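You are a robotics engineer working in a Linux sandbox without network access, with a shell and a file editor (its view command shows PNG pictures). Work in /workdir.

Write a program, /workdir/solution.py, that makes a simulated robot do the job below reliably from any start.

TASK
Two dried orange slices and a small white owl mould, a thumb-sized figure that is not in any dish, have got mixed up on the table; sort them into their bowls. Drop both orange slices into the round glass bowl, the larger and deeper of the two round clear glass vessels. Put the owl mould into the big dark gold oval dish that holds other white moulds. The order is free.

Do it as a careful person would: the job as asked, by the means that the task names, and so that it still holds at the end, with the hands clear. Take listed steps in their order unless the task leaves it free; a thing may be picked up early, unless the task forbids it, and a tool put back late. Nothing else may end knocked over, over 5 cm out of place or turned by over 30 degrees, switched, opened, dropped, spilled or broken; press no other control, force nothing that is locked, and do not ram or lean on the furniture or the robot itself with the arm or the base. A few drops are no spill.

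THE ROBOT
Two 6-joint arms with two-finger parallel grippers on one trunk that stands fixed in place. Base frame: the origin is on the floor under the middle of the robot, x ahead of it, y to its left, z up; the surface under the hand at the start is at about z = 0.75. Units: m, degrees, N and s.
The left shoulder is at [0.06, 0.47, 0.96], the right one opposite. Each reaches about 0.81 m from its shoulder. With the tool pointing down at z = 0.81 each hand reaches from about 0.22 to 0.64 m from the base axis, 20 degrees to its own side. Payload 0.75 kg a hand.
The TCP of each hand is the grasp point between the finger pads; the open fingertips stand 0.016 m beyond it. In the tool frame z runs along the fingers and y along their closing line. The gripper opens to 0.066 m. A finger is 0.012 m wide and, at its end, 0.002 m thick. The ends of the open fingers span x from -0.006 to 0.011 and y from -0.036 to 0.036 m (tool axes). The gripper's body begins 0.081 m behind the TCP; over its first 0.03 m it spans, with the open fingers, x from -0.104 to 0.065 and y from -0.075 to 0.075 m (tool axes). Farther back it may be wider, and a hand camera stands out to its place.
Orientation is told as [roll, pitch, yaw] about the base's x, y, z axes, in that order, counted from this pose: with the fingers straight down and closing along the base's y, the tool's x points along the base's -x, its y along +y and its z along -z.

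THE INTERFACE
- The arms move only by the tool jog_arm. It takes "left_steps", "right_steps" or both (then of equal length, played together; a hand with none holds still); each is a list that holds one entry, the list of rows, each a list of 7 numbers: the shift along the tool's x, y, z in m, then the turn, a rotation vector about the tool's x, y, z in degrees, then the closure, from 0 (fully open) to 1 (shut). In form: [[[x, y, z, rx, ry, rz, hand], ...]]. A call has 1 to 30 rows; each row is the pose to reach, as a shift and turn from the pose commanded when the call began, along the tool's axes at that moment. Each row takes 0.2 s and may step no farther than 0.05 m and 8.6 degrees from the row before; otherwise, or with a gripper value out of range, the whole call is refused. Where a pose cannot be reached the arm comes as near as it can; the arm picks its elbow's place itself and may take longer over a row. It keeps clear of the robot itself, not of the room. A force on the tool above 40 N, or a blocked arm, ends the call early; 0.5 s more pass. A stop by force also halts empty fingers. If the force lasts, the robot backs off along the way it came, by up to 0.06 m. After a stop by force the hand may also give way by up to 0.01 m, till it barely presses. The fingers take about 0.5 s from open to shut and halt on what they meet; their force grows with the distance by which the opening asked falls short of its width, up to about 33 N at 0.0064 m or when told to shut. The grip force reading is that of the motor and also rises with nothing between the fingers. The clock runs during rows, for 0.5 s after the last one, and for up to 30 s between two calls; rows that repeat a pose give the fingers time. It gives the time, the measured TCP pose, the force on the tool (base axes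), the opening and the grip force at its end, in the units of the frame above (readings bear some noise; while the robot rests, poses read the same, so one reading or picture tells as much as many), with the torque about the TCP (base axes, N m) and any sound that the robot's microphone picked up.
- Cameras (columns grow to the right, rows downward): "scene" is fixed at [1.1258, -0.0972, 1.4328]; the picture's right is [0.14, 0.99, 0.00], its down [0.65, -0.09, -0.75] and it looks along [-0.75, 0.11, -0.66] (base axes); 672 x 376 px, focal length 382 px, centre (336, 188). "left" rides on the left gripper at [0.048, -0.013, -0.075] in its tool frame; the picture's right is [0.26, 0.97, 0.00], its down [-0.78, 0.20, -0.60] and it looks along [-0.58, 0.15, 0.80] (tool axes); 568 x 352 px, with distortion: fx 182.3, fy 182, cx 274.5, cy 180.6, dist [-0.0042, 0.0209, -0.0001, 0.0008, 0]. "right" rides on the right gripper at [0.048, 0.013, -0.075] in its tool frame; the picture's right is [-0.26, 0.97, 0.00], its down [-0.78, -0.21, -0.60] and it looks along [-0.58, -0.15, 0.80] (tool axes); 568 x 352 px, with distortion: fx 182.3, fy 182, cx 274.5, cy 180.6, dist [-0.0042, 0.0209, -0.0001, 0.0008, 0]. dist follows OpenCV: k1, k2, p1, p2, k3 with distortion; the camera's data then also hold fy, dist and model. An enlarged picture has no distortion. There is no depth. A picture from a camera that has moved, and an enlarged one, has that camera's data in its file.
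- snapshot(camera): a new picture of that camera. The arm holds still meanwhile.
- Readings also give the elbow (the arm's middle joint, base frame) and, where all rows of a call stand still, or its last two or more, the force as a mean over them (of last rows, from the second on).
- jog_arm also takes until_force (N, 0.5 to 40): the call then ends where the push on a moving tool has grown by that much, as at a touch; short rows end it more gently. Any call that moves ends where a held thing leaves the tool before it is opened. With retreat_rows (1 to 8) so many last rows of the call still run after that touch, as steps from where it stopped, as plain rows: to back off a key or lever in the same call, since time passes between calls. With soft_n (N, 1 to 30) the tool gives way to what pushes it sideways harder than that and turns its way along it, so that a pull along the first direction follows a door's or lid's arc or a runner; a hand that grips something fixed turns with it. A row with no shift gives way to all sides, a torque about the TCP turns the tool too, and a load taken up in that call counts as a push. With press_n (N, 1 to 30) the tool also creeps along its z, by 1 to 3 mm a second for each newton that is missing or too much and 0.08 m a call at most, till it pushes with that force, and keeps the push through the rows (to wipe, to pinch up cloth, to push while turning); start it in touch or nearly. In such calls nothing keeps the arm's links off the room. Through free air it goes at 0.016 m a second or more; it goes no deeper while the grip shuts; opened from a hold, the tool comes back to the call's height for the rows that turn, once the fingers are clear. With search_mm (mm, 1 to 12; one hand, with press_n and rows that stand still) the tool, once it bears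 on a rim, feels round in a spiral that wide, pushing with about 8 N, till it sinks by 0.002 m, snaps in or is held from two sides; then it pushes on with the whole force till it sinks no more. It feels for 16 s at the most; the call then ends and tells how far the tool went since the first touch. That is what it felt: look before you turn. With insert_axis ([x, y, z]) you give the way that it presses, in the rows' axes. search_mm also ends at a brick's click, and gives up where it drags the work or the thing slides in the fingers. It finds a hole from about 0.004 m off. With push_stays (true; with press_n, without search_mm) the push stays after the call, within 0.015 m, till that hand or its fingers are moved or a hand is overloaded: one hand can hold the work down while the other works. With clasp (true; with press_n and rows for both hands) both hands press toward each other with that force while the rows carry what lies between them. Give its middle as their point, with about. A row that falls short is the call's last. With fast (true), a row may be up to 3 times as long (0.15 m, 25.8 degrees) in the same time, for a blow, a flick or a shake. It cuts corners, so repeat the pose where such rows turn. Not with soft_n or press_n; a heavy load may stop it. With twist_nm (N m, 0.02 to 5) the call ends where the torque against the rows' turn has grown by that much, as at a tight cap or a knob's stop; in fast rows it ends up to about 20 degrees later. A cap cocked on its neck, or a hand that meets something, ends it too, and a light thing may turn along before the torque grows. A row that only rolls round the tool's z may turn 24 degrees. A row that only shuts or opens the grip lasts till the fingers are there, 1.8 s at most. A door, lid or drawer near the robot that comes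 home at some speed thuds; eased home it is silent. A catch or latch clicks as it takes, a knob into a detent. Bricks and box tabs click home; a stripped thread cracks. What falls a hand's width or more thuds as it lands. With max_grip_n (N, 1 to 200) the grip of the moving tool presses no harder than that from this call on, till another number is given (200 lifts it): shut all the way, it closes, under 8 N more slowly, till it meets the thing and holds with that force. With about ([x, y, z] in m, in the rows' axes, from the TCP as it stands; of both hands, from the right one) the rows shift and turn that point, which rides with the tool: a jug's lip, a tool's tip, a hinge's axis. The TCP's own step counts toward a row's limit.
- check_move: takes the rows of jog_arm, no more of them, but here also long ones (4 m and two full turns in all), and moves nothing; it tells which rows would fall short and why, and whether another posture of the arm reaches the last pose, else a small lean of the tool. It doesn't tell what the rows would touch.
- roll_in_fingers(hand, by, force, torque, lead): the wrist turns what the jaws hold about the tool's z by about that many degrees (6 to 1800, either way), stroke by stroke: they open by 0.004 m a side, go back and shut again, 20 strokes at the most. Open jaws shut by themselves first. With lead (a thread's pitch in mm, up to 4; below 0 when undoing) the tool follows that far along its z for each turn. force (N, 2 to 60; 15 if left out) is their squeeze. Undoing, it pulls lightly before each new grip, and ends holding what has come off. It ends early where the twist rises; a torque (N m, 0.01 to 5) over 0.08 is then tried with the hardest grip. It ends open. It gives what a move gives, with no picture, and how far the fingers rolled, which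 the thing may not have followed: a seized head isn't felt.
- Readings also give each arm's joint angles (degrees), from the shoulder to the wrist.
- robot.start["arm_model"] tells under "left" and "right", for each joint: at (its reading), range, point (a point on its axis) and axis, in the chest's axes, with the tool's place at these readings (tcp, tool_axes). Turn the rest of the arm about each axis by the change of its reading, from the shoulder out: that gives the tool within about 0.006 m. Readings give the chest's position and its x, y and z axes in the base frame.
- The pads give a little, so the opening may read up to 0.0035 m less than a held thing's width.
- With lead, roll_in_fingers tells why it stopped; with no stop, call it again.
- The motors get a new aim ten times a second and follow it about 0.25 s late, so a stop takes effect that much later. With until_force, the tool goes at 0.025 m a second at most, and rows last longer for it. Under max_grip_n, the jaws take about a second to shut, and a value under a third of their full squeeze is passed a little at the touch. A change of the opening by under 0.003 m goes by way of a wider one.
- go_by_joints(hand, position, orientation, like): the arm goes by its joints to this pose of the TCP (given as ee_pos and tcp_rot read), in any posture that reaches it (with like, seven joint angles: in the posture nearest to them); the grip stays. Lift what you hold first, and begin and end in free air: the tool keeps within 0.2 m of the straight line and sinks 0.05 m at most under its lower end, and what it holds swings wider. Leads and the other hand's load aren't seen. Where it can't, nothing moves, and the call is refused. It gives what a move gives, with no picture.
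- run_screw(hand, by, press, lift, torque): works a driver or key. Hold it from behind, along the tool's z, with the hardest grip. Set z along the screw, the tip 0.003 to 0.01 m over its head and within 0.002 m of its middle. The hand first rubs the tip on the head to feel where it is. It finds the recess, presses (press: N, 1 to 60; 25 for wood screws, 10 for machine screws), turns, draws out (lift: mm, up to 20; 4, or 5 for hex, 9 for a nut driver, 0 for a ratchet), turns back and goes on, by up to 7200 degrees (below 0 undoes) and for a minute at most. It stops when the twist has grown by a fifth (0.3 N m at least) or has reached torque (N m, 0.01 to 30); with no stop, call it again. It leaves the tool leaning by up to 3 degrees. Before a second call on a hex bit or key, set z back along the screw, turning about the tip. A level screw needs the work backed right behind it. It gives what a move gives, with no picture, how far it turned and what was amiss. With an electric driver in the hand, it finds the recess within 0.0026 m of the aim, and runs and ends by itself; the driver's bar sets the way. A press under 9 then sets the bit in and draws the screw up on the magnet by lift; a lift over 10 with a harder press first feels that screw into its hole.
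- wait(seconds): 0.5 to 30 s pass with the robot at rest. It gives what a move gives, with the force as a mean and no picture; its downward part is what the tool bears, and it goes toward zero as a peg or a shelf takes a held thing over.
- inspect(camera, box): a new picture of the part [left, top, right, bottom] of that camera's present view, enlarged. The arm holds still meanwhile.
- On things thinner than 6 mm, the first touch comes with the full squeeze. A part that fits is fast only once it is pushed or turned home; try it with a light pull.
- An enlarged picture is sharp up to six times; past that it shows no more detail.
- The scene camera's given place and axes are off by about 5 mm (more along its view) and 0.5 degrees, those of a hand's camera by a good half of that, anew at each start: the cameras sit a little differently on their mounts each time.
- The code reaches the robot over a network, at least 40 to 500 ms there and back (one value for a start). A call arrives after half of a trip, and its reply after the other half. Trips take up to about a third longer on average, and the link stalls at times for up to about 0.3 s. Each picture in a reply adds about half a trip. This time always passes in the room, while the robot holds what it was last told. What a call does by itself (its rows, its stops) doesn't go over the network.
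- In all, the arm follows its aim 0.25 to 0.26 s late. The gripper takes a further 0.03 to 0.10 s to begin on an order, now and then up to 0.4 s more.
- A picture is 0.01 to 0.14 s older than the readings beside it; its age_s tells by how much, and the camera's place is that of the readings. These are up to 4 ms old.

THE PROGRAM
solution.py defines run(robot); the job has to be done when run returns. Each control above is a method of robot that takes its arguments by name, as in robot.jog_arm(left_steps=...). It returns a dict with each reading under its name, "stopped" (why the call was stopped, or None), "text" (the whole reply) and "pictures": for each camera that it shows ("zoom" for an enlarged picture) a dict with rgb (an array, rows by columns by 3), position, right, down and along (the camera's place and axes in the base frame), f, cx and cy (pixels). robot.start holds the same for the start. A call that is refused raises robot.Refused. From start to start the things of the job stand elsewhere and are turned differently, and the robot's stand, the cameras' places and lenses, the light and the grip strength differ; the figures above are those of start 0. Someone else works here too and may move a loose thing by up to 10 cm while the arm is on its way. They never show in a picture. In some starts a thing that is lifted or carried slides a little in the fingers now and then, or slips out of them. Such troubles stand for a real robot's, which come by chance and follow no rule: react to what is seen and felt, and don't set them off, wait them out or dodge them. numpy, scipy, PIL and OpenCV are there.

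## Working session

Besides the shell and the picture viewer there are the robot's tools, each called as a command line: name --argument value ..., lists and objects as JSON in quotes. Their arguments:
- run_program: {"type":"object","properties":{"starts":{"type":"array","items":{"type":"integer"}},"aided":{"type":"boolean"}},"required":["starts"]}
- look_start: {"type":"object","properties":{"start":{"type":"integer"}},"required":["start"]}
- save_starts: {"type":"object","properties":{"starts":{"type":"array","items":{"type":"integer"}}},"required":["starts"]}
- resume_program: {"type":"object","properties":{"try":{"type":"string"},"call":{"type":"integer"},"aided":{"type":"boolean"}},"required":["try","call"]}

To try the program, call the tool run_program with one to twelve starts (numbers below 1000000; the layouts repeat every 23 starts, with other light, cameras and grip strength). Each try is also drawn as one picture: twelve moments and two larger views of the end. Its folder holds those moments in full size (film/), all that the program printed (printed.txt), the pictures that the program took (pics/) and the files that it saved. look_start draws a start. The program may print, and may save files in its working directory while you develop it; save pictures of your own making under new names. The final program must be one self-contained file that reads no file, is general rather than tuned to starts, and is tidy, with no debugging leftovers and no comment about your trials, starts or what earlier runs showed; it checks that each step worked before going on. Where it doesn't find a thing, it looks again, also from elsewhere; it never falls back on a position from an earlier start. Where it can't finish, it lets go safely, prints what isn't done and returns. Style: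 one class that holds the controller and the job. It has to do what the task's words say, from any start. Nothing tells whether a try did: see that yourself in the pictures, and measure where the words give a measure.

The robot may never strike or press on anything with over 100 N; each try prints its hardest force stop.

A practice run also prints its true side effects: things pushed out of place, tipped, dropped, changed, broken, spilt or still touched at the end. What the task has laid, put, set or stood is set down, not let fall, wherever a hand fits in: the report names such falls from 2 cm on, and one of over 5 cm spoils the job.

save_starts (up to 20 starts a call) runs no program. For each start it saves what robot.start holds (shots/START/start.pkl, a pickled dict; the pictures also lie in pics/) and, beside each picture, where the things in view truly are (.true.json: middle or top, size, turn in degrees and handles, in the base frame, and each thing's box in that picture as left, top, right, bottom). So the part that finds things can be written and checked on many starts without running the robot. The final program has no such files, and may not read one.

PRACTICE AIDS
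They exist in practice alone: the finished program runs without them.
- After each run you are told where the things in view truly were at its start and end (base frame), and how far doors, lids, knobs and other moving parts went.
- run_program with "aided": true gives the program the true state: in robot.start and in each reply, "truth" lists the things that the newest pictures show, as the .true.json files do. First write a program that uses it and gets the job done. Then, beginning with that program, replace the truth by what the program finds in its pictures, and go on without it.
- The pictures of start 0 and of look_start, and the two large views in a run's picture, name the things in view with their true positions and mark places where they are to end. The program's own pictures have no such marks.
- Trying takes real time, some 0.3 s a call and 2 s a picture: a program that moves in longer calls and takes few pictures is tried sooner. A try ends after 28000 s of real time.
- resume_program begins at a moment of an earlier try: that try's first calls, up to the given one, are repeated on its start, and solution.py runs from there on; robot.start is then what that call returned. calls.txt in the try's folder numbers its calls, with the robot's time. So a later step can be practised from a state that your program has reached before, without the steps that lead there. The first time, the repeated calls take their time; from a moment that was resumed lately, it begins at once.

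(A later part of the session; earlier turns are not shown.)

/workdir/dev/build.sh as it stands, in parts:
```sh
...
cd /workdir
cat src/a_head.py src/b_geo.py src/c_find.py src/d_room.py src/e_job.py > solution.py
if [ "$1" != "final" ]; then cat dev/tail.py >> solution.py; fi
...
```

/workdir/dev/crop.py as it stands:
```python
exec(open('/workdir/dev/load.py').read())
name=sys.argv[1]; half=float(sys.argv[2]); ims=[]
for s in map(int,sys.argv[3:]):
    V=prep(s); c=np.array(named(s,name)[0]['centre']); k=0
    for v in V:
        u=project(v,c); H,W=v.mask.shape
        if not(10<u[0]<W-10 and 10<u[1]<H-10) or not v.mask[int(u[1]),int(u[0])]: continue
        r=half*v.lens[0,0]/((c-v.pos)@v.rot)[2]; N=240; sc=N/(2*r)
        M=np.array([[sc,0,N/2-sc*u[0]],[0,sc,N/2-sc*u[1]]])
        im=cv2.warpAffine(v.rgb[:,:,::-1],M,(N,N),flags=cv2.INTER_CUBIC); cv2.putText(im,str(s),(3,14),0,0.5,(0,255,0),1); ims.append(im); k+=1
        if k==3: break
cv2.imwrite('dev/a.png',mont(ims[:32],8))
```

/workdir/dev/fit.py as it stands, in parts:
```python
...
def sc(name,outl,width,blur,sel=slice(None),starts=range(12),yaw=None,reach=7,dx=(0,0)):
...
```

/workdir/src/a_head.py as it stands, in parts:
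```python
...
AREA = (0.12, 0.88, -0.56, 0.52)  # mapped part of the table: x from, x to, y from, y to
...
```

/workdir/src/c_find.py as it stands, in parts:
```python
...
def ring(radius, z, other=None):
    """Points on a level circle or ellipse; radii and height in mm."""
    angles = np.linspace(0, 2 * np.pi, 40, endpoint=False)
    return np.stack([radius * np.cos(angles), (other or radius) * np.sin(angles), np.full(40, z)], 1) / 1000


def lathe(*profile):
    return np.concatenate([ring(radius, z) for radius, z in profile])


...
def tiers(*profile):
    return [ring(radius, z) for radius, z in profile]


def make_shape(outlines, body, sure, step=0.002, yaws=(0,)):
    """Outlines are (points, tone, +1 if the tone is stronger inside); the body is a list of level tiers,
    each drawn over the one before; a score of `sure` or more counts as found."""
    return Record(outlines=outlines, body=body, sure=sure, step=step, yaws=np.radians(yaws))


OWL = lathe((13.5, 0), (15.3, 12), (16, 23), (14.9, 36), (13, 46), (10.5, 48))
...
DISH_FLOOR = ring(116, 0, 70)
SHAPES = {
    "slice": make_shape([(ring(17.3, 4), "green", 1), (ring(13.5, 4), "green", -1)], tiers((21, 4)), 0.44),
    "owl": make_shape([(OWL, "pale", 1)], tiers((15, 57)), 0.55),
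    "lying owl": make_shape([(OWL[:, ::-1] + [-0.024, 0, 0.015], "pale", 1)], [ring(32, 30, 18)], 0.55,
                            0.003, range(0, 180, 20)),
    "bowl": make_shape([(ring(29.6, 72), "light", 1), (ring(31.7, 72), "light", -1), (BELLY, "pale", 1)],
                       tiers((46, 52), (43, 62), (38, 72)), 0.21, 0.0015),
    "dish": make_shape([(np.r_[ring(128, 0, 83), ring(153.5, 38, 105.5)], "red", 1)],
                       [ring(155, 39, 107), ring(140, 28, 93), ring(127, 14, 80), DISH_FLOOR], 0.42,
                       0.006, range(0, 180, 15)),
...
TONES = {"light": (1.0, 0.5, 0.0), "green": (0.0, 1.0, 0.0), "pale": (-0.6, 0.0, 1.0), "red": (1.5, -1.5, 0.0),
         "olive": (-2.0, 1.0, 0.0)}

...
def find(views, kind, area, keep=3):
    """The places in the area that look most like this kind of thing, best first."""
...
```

View /workdir/dev/a.png

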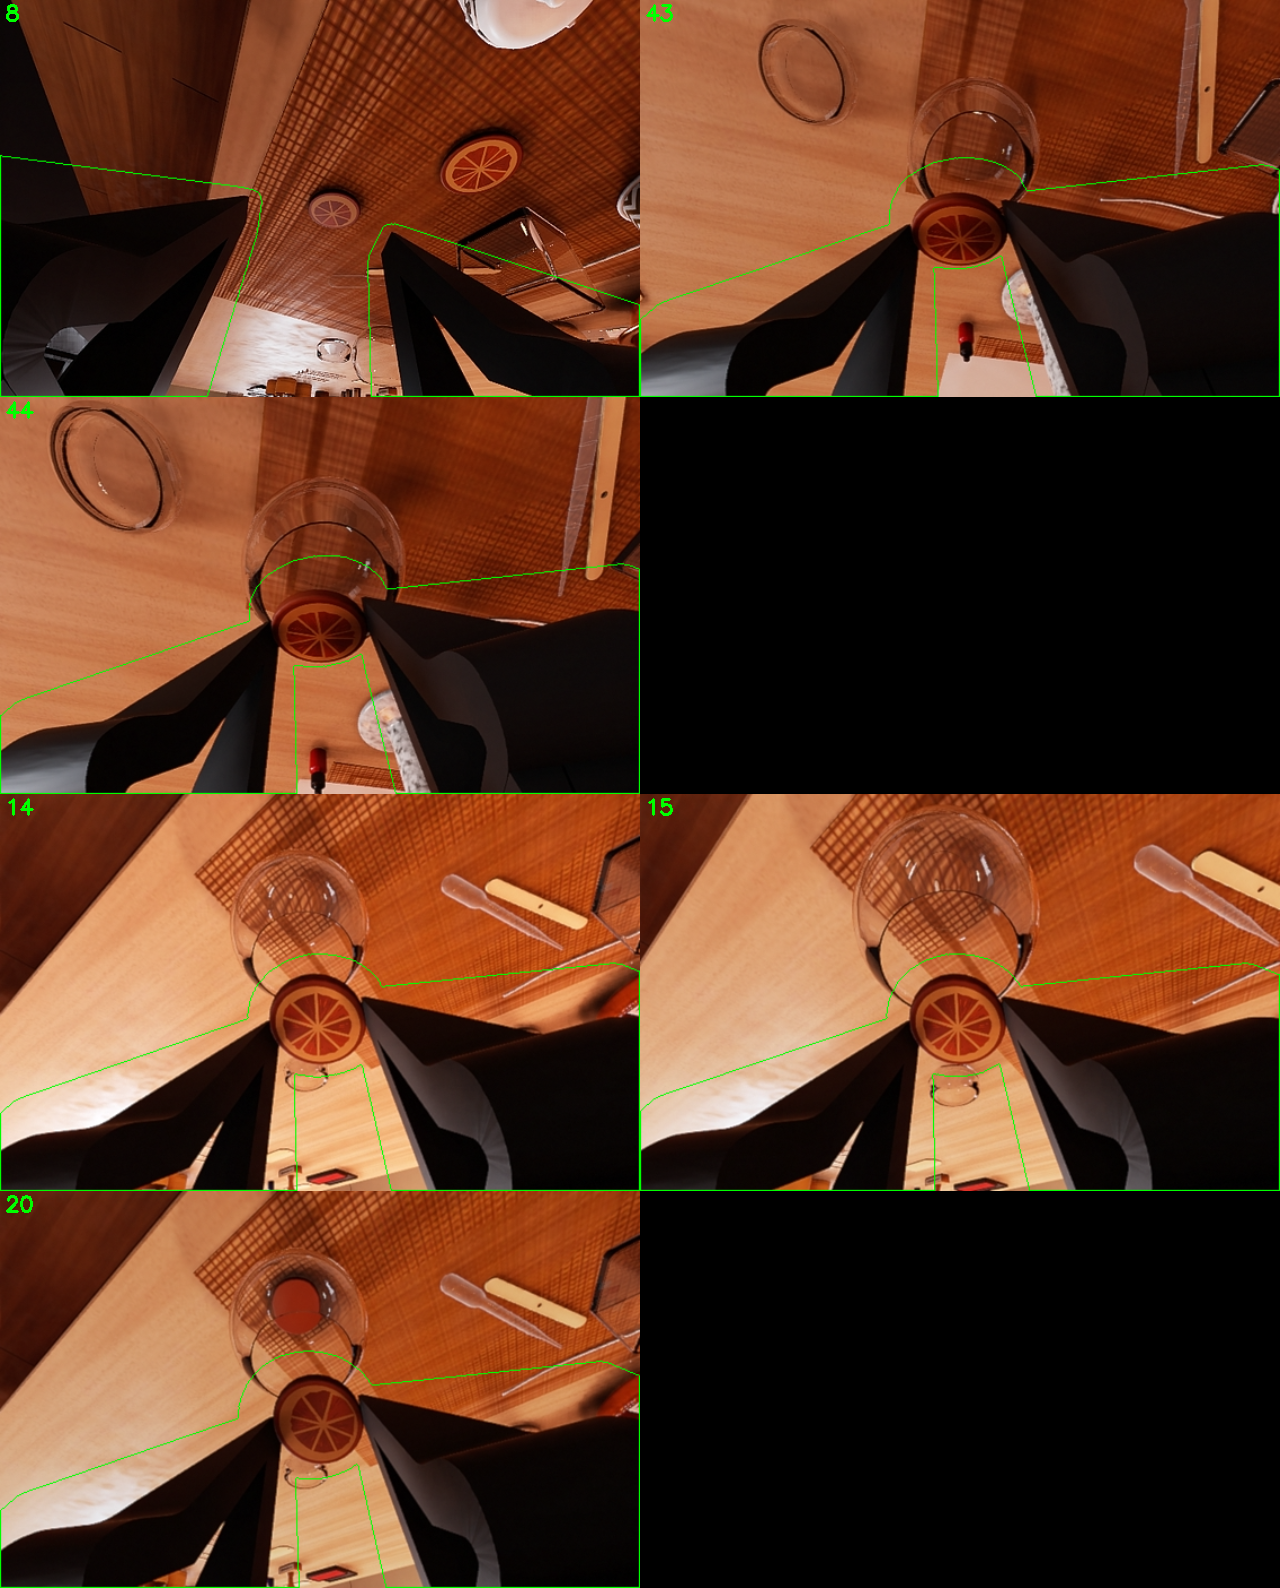

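```bash
cd /workdir && cat dev/ev.py; cat dev/fit.py
```

```text
exec(open('/workdir/dev/load.py').read())
cv2.setNumThreads(1)
N={'slice':'dried orange slice','owl':'owl mould','bowl':'round glass bowl','dish':'oval dish','tealight glass':'tealight glass','square glass':'square glass','cup':'paper cup','bottle':'fragrance bottle','candle':'taper candle'}
mode=sys.argv[1]
for k in sys.argv[2].split(','):
    for s in (map(int,sys.argv[3:]) if len(sys.argv)>3 else range(12)):
        V=prep(s); V=V if mode=='all' else V[:1] if mode=='scene' else V[1:]
        T=np.array([t['centre'][:2] for t in named(s,N[k])]+[[9,9]]); t0=time.time()
        F=find(V,k,AREA,4)
        out=[]
        for f in F:
            d=f.xy-T; e=d[np.linalg.norm(d,axis=1).argmin()]*1000
            out.append(f'{f.score:.2f}'+(f' OK({e[0]:+.0f},{e[1]:+.0f})' if np.hypot(*e)<15 else f' x({f.xy[0]:.2f},{f.xy[1]:.2f})'))
        print(k,s,f'{time.time()-t0:.1f}s',' | '.join(out),flush=True)
exec(open('/workdir/dev/load.py').read())
cv2.setNumThreads(1)
D={s:prep(s) for s in range(12)}
C={}
def sc(name,outl,width,blur,sel=slice(None),starts=range(12),yaw=None,reach=7,dx=(0,0)):
    sh=make_shape(outl,None); out=[]
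    for s in starts:
        V=D[s][sel]; T=named(s,name)
        if not T: continue
        im=[]
        for v in V:
            d={}
            for _,t,_ in outl:
                k=(id(v),TONES[t],blur)
                if k not in C: C[k]=tone_image(v,t,blur)
                d[t]=C[k]
            im.append(d)
        off=lattice(np.arange(-reach,reach+0.1,0.7)/1000)
        out.append(outline_scores(V,im,sh,T[0]['centre'][:2],np.radians(T[0]['yaw']) if yaw else 0,off,width,80).max())
    return np.array(out)
```

```bash
cd /workdir && cat > dev/t7.py <<'EOF'
exec(open('/workdir/dev/fit.py').read())
_n=named
def named(s,n):
    if n=='big': return [t for t in _n(s,'dried orange slice') if t['size'][0]>0.04]
    if n=='small': return [t for t in _n(s,'dried orange slice') if t['size'][0]<0.04]
    return _n(s,n)
for nm in ('small','big'):
  for r in (11.5,12.5,13.5,14.5,15.5,16,16.5,17.3,18):
    a=sc(nm,[(ring(r,4),'green',1)],0.0011,0.0012,slice(0,1)); b=sc(nm,[(ring(r,4),'green',-1)],0.0011,0.0012,slice(0,1))
    print(nm,r,'in+',a.mean().round(2),'in-',b.mean().round(2))
TONES['rind']=(1.5,-1.5,0); TONES['r2']=(1,-2,0.5); TONES['dark']=(0,-1.2,0); TONES['r3']=(1.5,-2.5,0.5); TONES['r4']=(2,-3,0.8);TONES['r5']=(1,-2,0)
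for t in ('rind','r2','dark','r3','r4','r5'):
  for nm,rs in (('small',(18.3,19,19.7)),('big',(19.7,20.5))):
    for r in rs:
        print(t,nm,r,sc(nm,[(lathe((r,0),(r,4)),t,1)],0.0011,0.0012,slice(0,1)).round(2),sc(nm,[(lathe((r,0),(r,4)),t,1)],0.0011,0.0012).mean().round(2))
EOF
python3 dev/t7.py; python3 dev/crop.py "dried orange slice" 0.035 0 1 2 3 4 5 6 8
```

```text
Traceback (most recent call last):
  File "/workdir/dev/t7.py", line 9, in <module>
    a=sc(nm,[(ring(r,4),'green',1)],0.0011,0.0012,slice(0,1)); b=sc(nm,[(ring(r,4),'green',-1)],0.0011,0.0012,slice(0,1))
  File "<string>", line 6, in sc
TypeError: make_shape() missing 1 required positional argument: 'sure'
```

```bash
cd /workdir && sed -i 's/make_shape(outl,None)/make_shape(outl,None,0)/' dev/fit.py && python3 dev/t7.py
```

```text
small 11.5 in+ 0.35 in- 0.53
small 12.5 in+ 0.32 in- 0.7
small 13.5 in+ 0.31 in- 0.66
small 14.5 in+ 0.27 in- 0.28
small 15.5 in+ 0.66 in- 0.31
small 16 in+ 0.72 in- 0.31
small 16.5 in+ 0.73 in- 0.34
small 17.3 in+ 0.66 in- 0.36
small 18 in+ 0.5 in- 0.35
big 11.5 in+ 0.35 in- 0.32
big 12.5 in+ 0.33 in- 0.46
big 13.5 in+ 0.31 in- 0.7
big 14.5 in+ 0.29 in- 0.72
big 15.5 in+ 0.26 in- 0.45
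big 16 in+ 0.28 in- 0.19
big 16.5 in+ 0.66 in- 0.24
big 17.3 in+ 0.76 in- 0.28
big 18 in+ 0.76 in- 0.29
rind small 18.3 [0.58 0.58 0.68 0.63 0.5  0.66 0.65 0.56 0.1  0.58 0.49 0.6 ] 0.58
rind small 19 [0.55 0.65 0.63 0.58 0.56 0.62 0.65 0.47 0.16 0.53 0.46 0.48] 0.58
rind small 19.7 [0.4  0.54 0.45 0.38 0.46 0.37 0.48 0.42 0.19 0.39 0.38 0.38] 0.44
rind big 19.7 [0.46 0.48 0.69 0.62 0.21 0.5  0.54 0.67 0.2  0.6  0.55 0.64] 0.51
rind big 20.5 [0.41 0.59 0.64 0.59 0.3  0.54 0.61 0.64 0.22 0.51 0.51 0.57] 0.56
r2 small 18.3 [0.65 0.59 0.68 0.64 0.41 0.7  0.68 0.61 0.26 0.6  0.48 0.63] 0.52
r2 small 19 [0.67 0.68 0.66 0.66 0.56 0.7  0.7  0.61 0.36 0.67 0.54 0.62] 0.7
r2 small 19.7 [0.61 0.63 0.5  0.57 0.54 0.58 0.62 0.52 0.4  0.57 0.53 0.48] 0.61
r2 big 19.7 [0.44 0.47 0.67 0.59 0.24 0.48 0.55 0.67 0.31 0.48 0.46 0.62] 0.38
r2 big 20.5 [0.47 0.63 0.64 0.63 0.33 0.55 0.62 0.68 0.33 0.6  0.53 0.65] 0.6
dark small 18.3 [0.56 0.5  0.61 0.53 0.32 0.63 0.6  0.56 0.24 0.55 0.45 0.54] 0.39
dark small 19 [0.62 0.65 0.62 0.56 0.55 0.64 0.65 0.59 0.27 0.67 0.49 0.56] 0.58
dark small 19.7 [0.59 0.58 0.48 0.5  0.49 0.46 0.54 0.53 0.31 0.59 0.47 0.41] 0.52
dark big 19.7 [0.31 0.28 0.58 0.45 0.24 0.33 0.33 0.56 0.34 0.29 0.43 0.46] 0.3
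dark big 20.5 [0.36 0.53 0.6  0.53 0.23 0.42 0.5  0.61 0.26 0.5  0.45 0.53] 0.45
r3 small 18.3 [0.68 0.63 0.7  0.68 0.49 0.72 0.71 0.64 0.27 0.64 0.52 0.68] 0.58
r3 small 19 [0.7  0.71 0.67 0.67 0.63 0.72 0.72 0.64 0.34 0.7  0.56 0.65] 0.72
r3 small 19.7 [0.64 0.67 0.52 0.57 0.59 0.6  0.64 0.54 0.38 0.58 0.56 0.48] 0.62
r3 big 19.7 [0.49 0.53 0.69 0.63 0.27 0.51 0.59 0.7  0.33 0.57 0.54 0.65] 0.44
r3 big 20.5 [0.49 0.67 0.65 0.65 0.39 0.58 0.66 0.7  0.33 0.64 0.56 0.67] 0.63
r4 small 18.3 [0.71 0.67 0.72 0.71 0.51 0.74 0.73 0.66 0.29 0.66 0.55 0.71] 0.64
r4 small 19 [0.71 0.73 0.68 0.71 0.64 0.74 0.74 0.65 0.42 0.69 0.59 0.68] 0.77
r4 small 19.7 [0.65 0.69 0.52 0.61 0.61 0.65 0.68 0.54 0.44 0.58 0.59 0.53] 0.67
r4 big 19.7 [0.54 0.65 0.71 0.67 0.27 0.58 0.66 0.73 0.31 0.65 0.55 0.7 ] 0.49
r4 big 20.5 [0.54 0.71 0.68 0.69 0.45 0.63 0.69 0.72 0.41 0.69 0.62 0.71] 0.7
r5 small 18.3 [0.63 0.58 0.66 0.63 0.46 0.68 0.68 0.61 0.24 0.61 0.51 0.65] 0.51
r5 small 19 [0.68 0.71 0.65 0.61 0.62 0.67 0.69 0.62 0.28 0.7  0.53 0.6 ] 0.64
r5 small 19.7 [0.61 0.64 0.51 0.51 0.54 0.49 0.58 0.53 0.29 0.56 0.49 0.43] 0.55
r5 big 19.7 [0.43 0.4  0.67 0.56 0.28 0.44 0.46 0.64 0.34 0.45 0.51 0.58] 0.39
r5 big 20.5 [0.44 0.64 0.63 0.6  0.33 0.54 0.61 0.67 0.25 0.6  0.52 0.6 ] 0.55
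```

```bash
cd /workdir && python3 - <<'EOF'
p='src/c_find.py'; s=open(p).read()
old=s[s.index('SHAPES = {'):s.index('    "bowl": make_shape')]
new='''SHAPES = {
    "large slice": make_shape([(ring(17.6, 4), "green", 1), (ring(14, 4), "green", -1)], tiers((21, 4)), 0.46),
    "small slice": make_shape([(ring(16.2, 4), "green", 1), (ring(12.8, 4), "green", -1)], tiers((20, 4)), 0.46),
    "upturned large slice": make_shape([(lathe((20.5, 0), (20.5, 4)), "rind", 1)], tiers((21, 4)), 0.55),
    "upturned small slice": make_shape([(lathe((19, 0), (19, 4)), "rind", 1)], tiers((20, 4)), 0.55),
    "standing owl": make_shape([(OWL, "pale", 1)], tiers((15, 57)), 0.55),
    "lying owl": make_shape([(OWL[:, ::-1] + [-0.024, 0, 0.015], "pale", 1)], [ring(32, 30, 18)], 0.55,
                            0.003, range(0, 180, 20)),
'''
s=s.replace(old,new)
s=s.replace('"olive": (-2.0, 1.0, 0.0)}','"rind": (2.0, -3.0, 0.8), "olive": (-2.0, 1.0, 0.0)}')
open(p,'w').write(s)
p='dev/ev.py'; s=open(p).read()
s=s.replace("N={'slice':'dried orange slice','owl':'owl mould',","N={**{k:'dried orange slice' for k in SHAPES if 'slice' in k},'standing owl':'owl mould','lying owl':'owl mould',")
s=s.replace("find(V,k,AREA,4)","find(V,k,(0.17, 0.80, -0.45, 0.45),4)")
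open(p,'w').write(s)
EOF
(python3 dev/ev.py scene "large slice,small slice,upturned large slice,upturned small slice" > /tmp/e1.txt &  python3 dev/ev.py all "upturned large slice,upturned small slice" > /tmp/e2.txt; wait); cat /tmp/e1.txt /tmp/e2.txt | sed 's/ slice//; s/upturned/up/'
```

```text
large 0 1.0s 0.65 OK(+0,-1) | 0.42 OK(+1,-1) | 0.29 x(0.50,0.10) | 0.28 x(0.45,0.08)
large 1 0.9s 0.76 OK(-2,+2) | 0.44 OK(-2,+3) | 0.29 x(0.50,0.11) | 0.26 x(0.78,0.46)
large 2 0.9s 0.75 OK(-1,-2) | 0.52 OK(-0,-2) | 0.28 x(0.46,0.04) | 0.25 x(0.52,0.13)
large 3 1.0s 0.76 OK(+2,-2) | 0.52 OK(+3,-2) | 0.27 x(0.51,0.14) | 0.25 x(0.58,0.24)
large 4 0.8s 0.69 OK(-3,-2) | 0.55 OK(-2,-1) | 0.29 x(0.77,0.29) | 0.29 x(0.77,0.31)
large 5 0.8s 0.76 OK(-3,-1) | 0.36 OK(-3,+0) | 0.28 x(0.63,0.15) | 0.27 x(0.45,0.12)
large 6 0.8s 0.76 OK(-1,+4) | 0.44 OK(-0,+5) | 0.28 x(0.74,0.20) | 0.26 x(0.52,0.20)
large 7 0.9s 0.76 OK(+2,-1) | 0.50 OK(+3,+0) | 0.30 x(0.77,0.19) | 0.23 x(0.57,0.17)
large 8 1.0s 0.71 OK(-1,+4) | 0.43 OK(-0,+4) | 0.38 x(0.79,-0.26) | 0.35 x(0.54,0.16)
large 9 1.0s 0.76 OK(+3,+0) | 0.52 OK(+1,+1) | 0.26 x(0.72,-0.03) | 0.24 x(0.75,0.17)
large 10 1.0s 0.75 OK(+1,-2) | 0.51 OK(+1,+1) | 0.29 x(0.51,0.10) | 0.24 x(0.52,0.15)
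large 11 1.0s 0.76 OK(+2,-2) | 0.63 OK(+2,-1) | 0.27 x(0.52,0.10) | 0.26 x(0.73,0.09)
small 0 1.1s 0.69 OK(+0,-1) | 0.42 OK(+0,-1) | 0.34 x(0.44,0.08) | 0.32 x(0.51,0.10)
small 1 1.0s 0.70 OK(-2,+3) | 0.56 OK(-2,+2) | 0.40 x(0.52,0.12) | 0.26 x(0.63,0.37)
small 2 1.1s 0.73 OK(-1,-2) | 0.48 OK(-1,-2) | 0.27 x(0.70,0.03) | 0.26 x(0.80,0.24)
small 3 1.0s 0.71 OK(+2,-2) | 0.55 OK(+2,-2) | 0.23 x(0.68,0.18) | 0.22 x(0.67,0.30)
small 4 1.0s 0.73 OK(-2,-1) | 0.43 OK(-4,-2) | 0.34 x(0.40,0.07) | 0.34 x(0.79,0.24)
small 5 1.1s 0.73 OK(-3,+0) | 0.63 OK(-3,-1) | 0.30 x(0.45,0.12) | 0.24 x(0.63,0.15)
small 6 1.0s 0.73 OK(-1,+5) | 0.61 OK(-1,+4) | 0.33 x(0.45,0.16) | 0.29 x(0.64,0.33)
small 7 1.0s 0.70 OK(+3,+0) | 0.62 OK(+2,-1) | 0.40 x(0.51,0.14) | 0.32 x(0.77,0.19)
small 8 1.0s 0.56 OK(-0,+5) | 0.45 OK(+0,+4) | 0.34 x(0.79,-0.26) | 0.29 x(0.70,0.01)
small 9 1.0s 0.72 OK(+1,+1) | 0.47 OK(+3,+0) | 0.27 x(0.40,0.12) | 0.23 x(0.51,-0.23)
small 10 0.9s 0.73 OK(+0,+1) | 0.59 OK(+1,-2) | 0.30 x(0.77,0.14) | 0.28 x(0.52,0.13)
small 11 1.0s 0.75 OK(+2,-1) | 0.56 OK(+2,-2) | 0.26 x(0.67,0.15) | 0.26 x(0.49,0.10)
up large 0 0.5s 0.53 x(0.59,0.23) | 0.51 OK(+2,+0) | 0.38 x(0.58,0.21) | 0.34 x(0.30,-0.14)
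up large 1 0.6s 0.71 OK(-2,+3) | 0.54 OK(-2,+1) | 0.45 x(0.52,0.43) | 0.43 x(0.46,0.38)
up large 2 0.6s 0.68 OK(-1,-2) | 0.44 OK(-3,-3) | 0.34 x(0.66,0.34) | 0.31 x(0.72,-0.19)
up large 3 0.6s 0.69 OK(+2,-2) | 0.48 OK(+3,-1) | 0.41 x(0.61,-0.08) | 0.39 x(0.71,0.44)
up large 4 0.7s 0.58 x(0.41,0.16) | 0.54 OK(-4,+1) | 0.47 x(0.53,0.28) | 0.46 x(0.54,0.37)
up large 5 0.6s 0.63 OK(-3,-2) | 0.50 OK(-5,-2) | 0.46 x(0.62,0.34) | 0.38 x(0.59,0.34)
up large 6 0.6s 0.69 OK(-1,+3) | 0.51 OK(-0,+6) | 0.49 x(0.67,0.35) | 0.45 x(0.60,0.01)
up large 7 0.6s 0.72 OK(+1,-1) | 0.51 OK(+2,-3) | 0.42 x(0.55,0.07) | 0.36 x(0.62,0.08)
up large 8 0.5s 0.44 x(0.69,0.42) | 0.41 x(0.77,0.04) | 0.40 x(0.79,0.14) | 0.38 x(0.79,0.06)
up large 9 0.6s 0.69 OK(+2,+0) | 0.53 OK(+1,+2) | 0.38 x(0.66,-0.20) | 0.35 x(0.76,0.13)
up large 10 0.5s 0.61 OK(+1,-2) | 0.48 OK(+1,-2) | 0.41 x(0.62,-0.19) | 0.39 x(0.80,0.10)
up large 11 0.5s 0.71 OK(+2,-2) | 0.45 OK(+0,-5) | 0.40 x(0.57,-0.19) | 0.37 x(0.61,-0.11)
up small 0 0.6s 0.71 OK(+0,-0) | 0.49 x(0.65,0.28) | 0.46 x(0.59,0.23) | 0.39 x(0.57,0.19)
up small 1 0.6s 0.73 OK(-1,+3) | 0.49 x(0.52,0.43) | 0.43 x(0.46,0.37) | 0.39 x(0.58,0.42)
up small 2 0.7s 0.70 OK(-1,-2) | 0.48 x(0.55,-0.17) | 0.37 OK(-1,-2) | 0.37 x(0.53,0.14)
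up small 3 0.6s 0.71 OK(+2,-2) | 0.53 x(0.61,-0.08) | 0.38 x(0.50,0.15) | 0.33 x(0.69,0.07)
up small 4 0.5s 0.52 x(0.41,0.16) | 0.47 x(0.51,0.26) | 0.43 x(0.61,0.39) | 0.43 x(0.60,0.29)
up small 5 0.5s 0.74 OK(-3,-0) | 0.53 x(0.62,0.34) | 0.51 x(0.55,-0.00) | 0.40 x(0.57,0.32)
up small 6 0.5s 0.74 OK(-0,+5) | 0.50 x(0.60,0.01) | 0.44 x(0.67,0.35) | 0.39 x(0.70,0.34)
up small 7 0.6s 0.65 OK(+1,+0) | 0.63 OK(+0,-1) | 0.47 x(0.56,-0.16) | 0.41 x(0.55,0.08)
up small 8 0.5s 0.45 x(0.69,0.42) | 0.44 x(0.68,0.03) | 0.41 x(0.80,0.25) | 0.41 x(0.77,0.04)
up small 9 0.5s 0.70 OK(+2,+0) | 0.49 x(0.66,-0.20) | 0.38 x(0.50,0.10) | 0.37 x(0.66,-0.11)
up small 10 0.6s 0.47 x(0.62,-0.20) | 0.40 x(0.66,-0.11) | 0.38 OK(+2,+5) | 0.35 x(0.56,0.10)
up small 11 0.5s 0.68 OK(+1,-2) | 0.51 x(0.57,-0.19) | 0.39 x(0.61,-0.11) | 0.38 x(0.45,0.09)
up large 0 2.0s 0.61 OK(+0,+0) | 0.56 OK(+1,+3) | 0.35 x(0.71,0.39) | 0.34 x(0.77,-0.13)
up large 1 1.8s 0.58 OK(-2,+4) | 0.44 x(0.41,0.44) | 0.38 x(0.58,0.42) | 0.34 x(0.69,0.24)
up large 2 2.1s 0.79 OK(-1,-2) | 0.50 OK(+1,-3) | 0.34 x(0.66,0.34) | 0.31 x(0.72,-0.19)
up large 3 2.0s 0.74 OK(+2,-2) | 0.53 OK(+0,-1) | 0.36 x(0.71,0.44) | 0.34 x(0.65,0.42)
up large 4 1.9s 0.64 OK(-3,-1) | 0.59 OK(-5,-2) | 0.42 x(0.54,0.37) | 0.42 x(0.61,0.39)
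up large 5 2.1s 0.69 OK(-3,-2) | 0.61 OK(-4,-2) | 0.41 x(0.65,0.44) | 0.37 x(0.59,0.42)
up large 6 2.1s 0.79 OK(-0,+4) | 0.54 OK(-1,+6) | 0.39 x(0.64,0.42) | 0.33 x(0.71,0.33)
up large 7 2.0s 0.76 OK(+2,-1) | 0.52 OK(+1,-1) | 0.34 x(0.71,0.45) | 0.33 x(0.70,0.32)
up large 8 1.9s 0.51 OK(-0,+3) | 0.42 x(0.69,0.42) | 0.38 x(0.75,0.45) | 0.37 x(0.79,-0.13)
up large 9 2.1s 0.76 OK(+2,+1) | 0.58 OK(+1,+2) | 0.38 x(0.79,0.27) | 0.37 x(0.71,0.39)
up large 10 1.9s 0.53 OK(-1,-1) | 0.39 x(0.80,0.10) | 0.36 x(0.71,0.39) | 0.35 OK(-2,+7)
up large 11 1.8s 0.47 OK(+3,-4) | 0.39 x(0.71,0.25) | 0.35 OK(-1,+4) | 0.34 x(0.64,0.45)
up small 0 2.4s 0.71 OK(+0,+0) | 0.33 x(0.74,-0.16) | 0.32 x(0.71,0.39) | 0.31 OK(-3,+2)
up small 1 1.9s 0.84 OK(-1,+3) | 0.40 x(0.60,0.41) | 0.39 x(0.41,0.44) | 0.37 x(0.58,0.42)
up small 2 2.1s 0.81 OK(-1,-2) | 0.40 x(0.63,-0.04) | 0.36 x(0.69,0.13) | 0.35 OK(-2,+4)
up small 3 2.3s 0.78 OK(+2,-2) | 0.35 OK(-0,+5) | 0.35 x(0.74,0.46) | 0.30 x(0.71,0.44)
up small 4 1.9s 0.78 OK(-3,-1) | 0.45 x(0.61,0.39) | 0.38 x(0.64,-0.17) | 0.38 x(0.54,0.37)
up small 5 2.3s 0.83 OK(-3,-0) | 0.39 x(0.65,0.44) | 0.36 x(0.68,-0.11) | 0.34 x(0.65,0.33)
up small 6 2.2s 0.85 OK(-0,+4) | 0.37 x(0.71,0.33) | 0.32 x(0.70,0.34) | 0.31 x(0.70,0.44)
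up small 7 1.8s 0.73 OK(+2,+1) | 0.35 OK(+4,+7) | 0.32 x(0.49,0.21) | 0.30 x(0.56,0.08)
up small 8 1.9s 0.71 OK(-0,+5) | 0.49 x(0.75,0.45) | 0.40 x(0.79,-0.13) | 0.40 x(0.69,0.42)
up small 9 1.7s 0.82 OK(+2,+0) | 0.39 OK(-4,+2) | 0.32 x(0.74,0.27) | 0.31 x(0.50,0.16)
up small 10 1.9s 0.75 OK(+1,+0) | 0.37 x(0.80,0.10) | 0.37 OK(+1,+6) | 0.29 x(0.49,0.16)
up small 11 2.0s 0.76 OK(+2,-2) | 0.39 x(0.71,0.24) | 0.35 x(0.64,0.44) | 0.33 x(0.69,-0.19)
```

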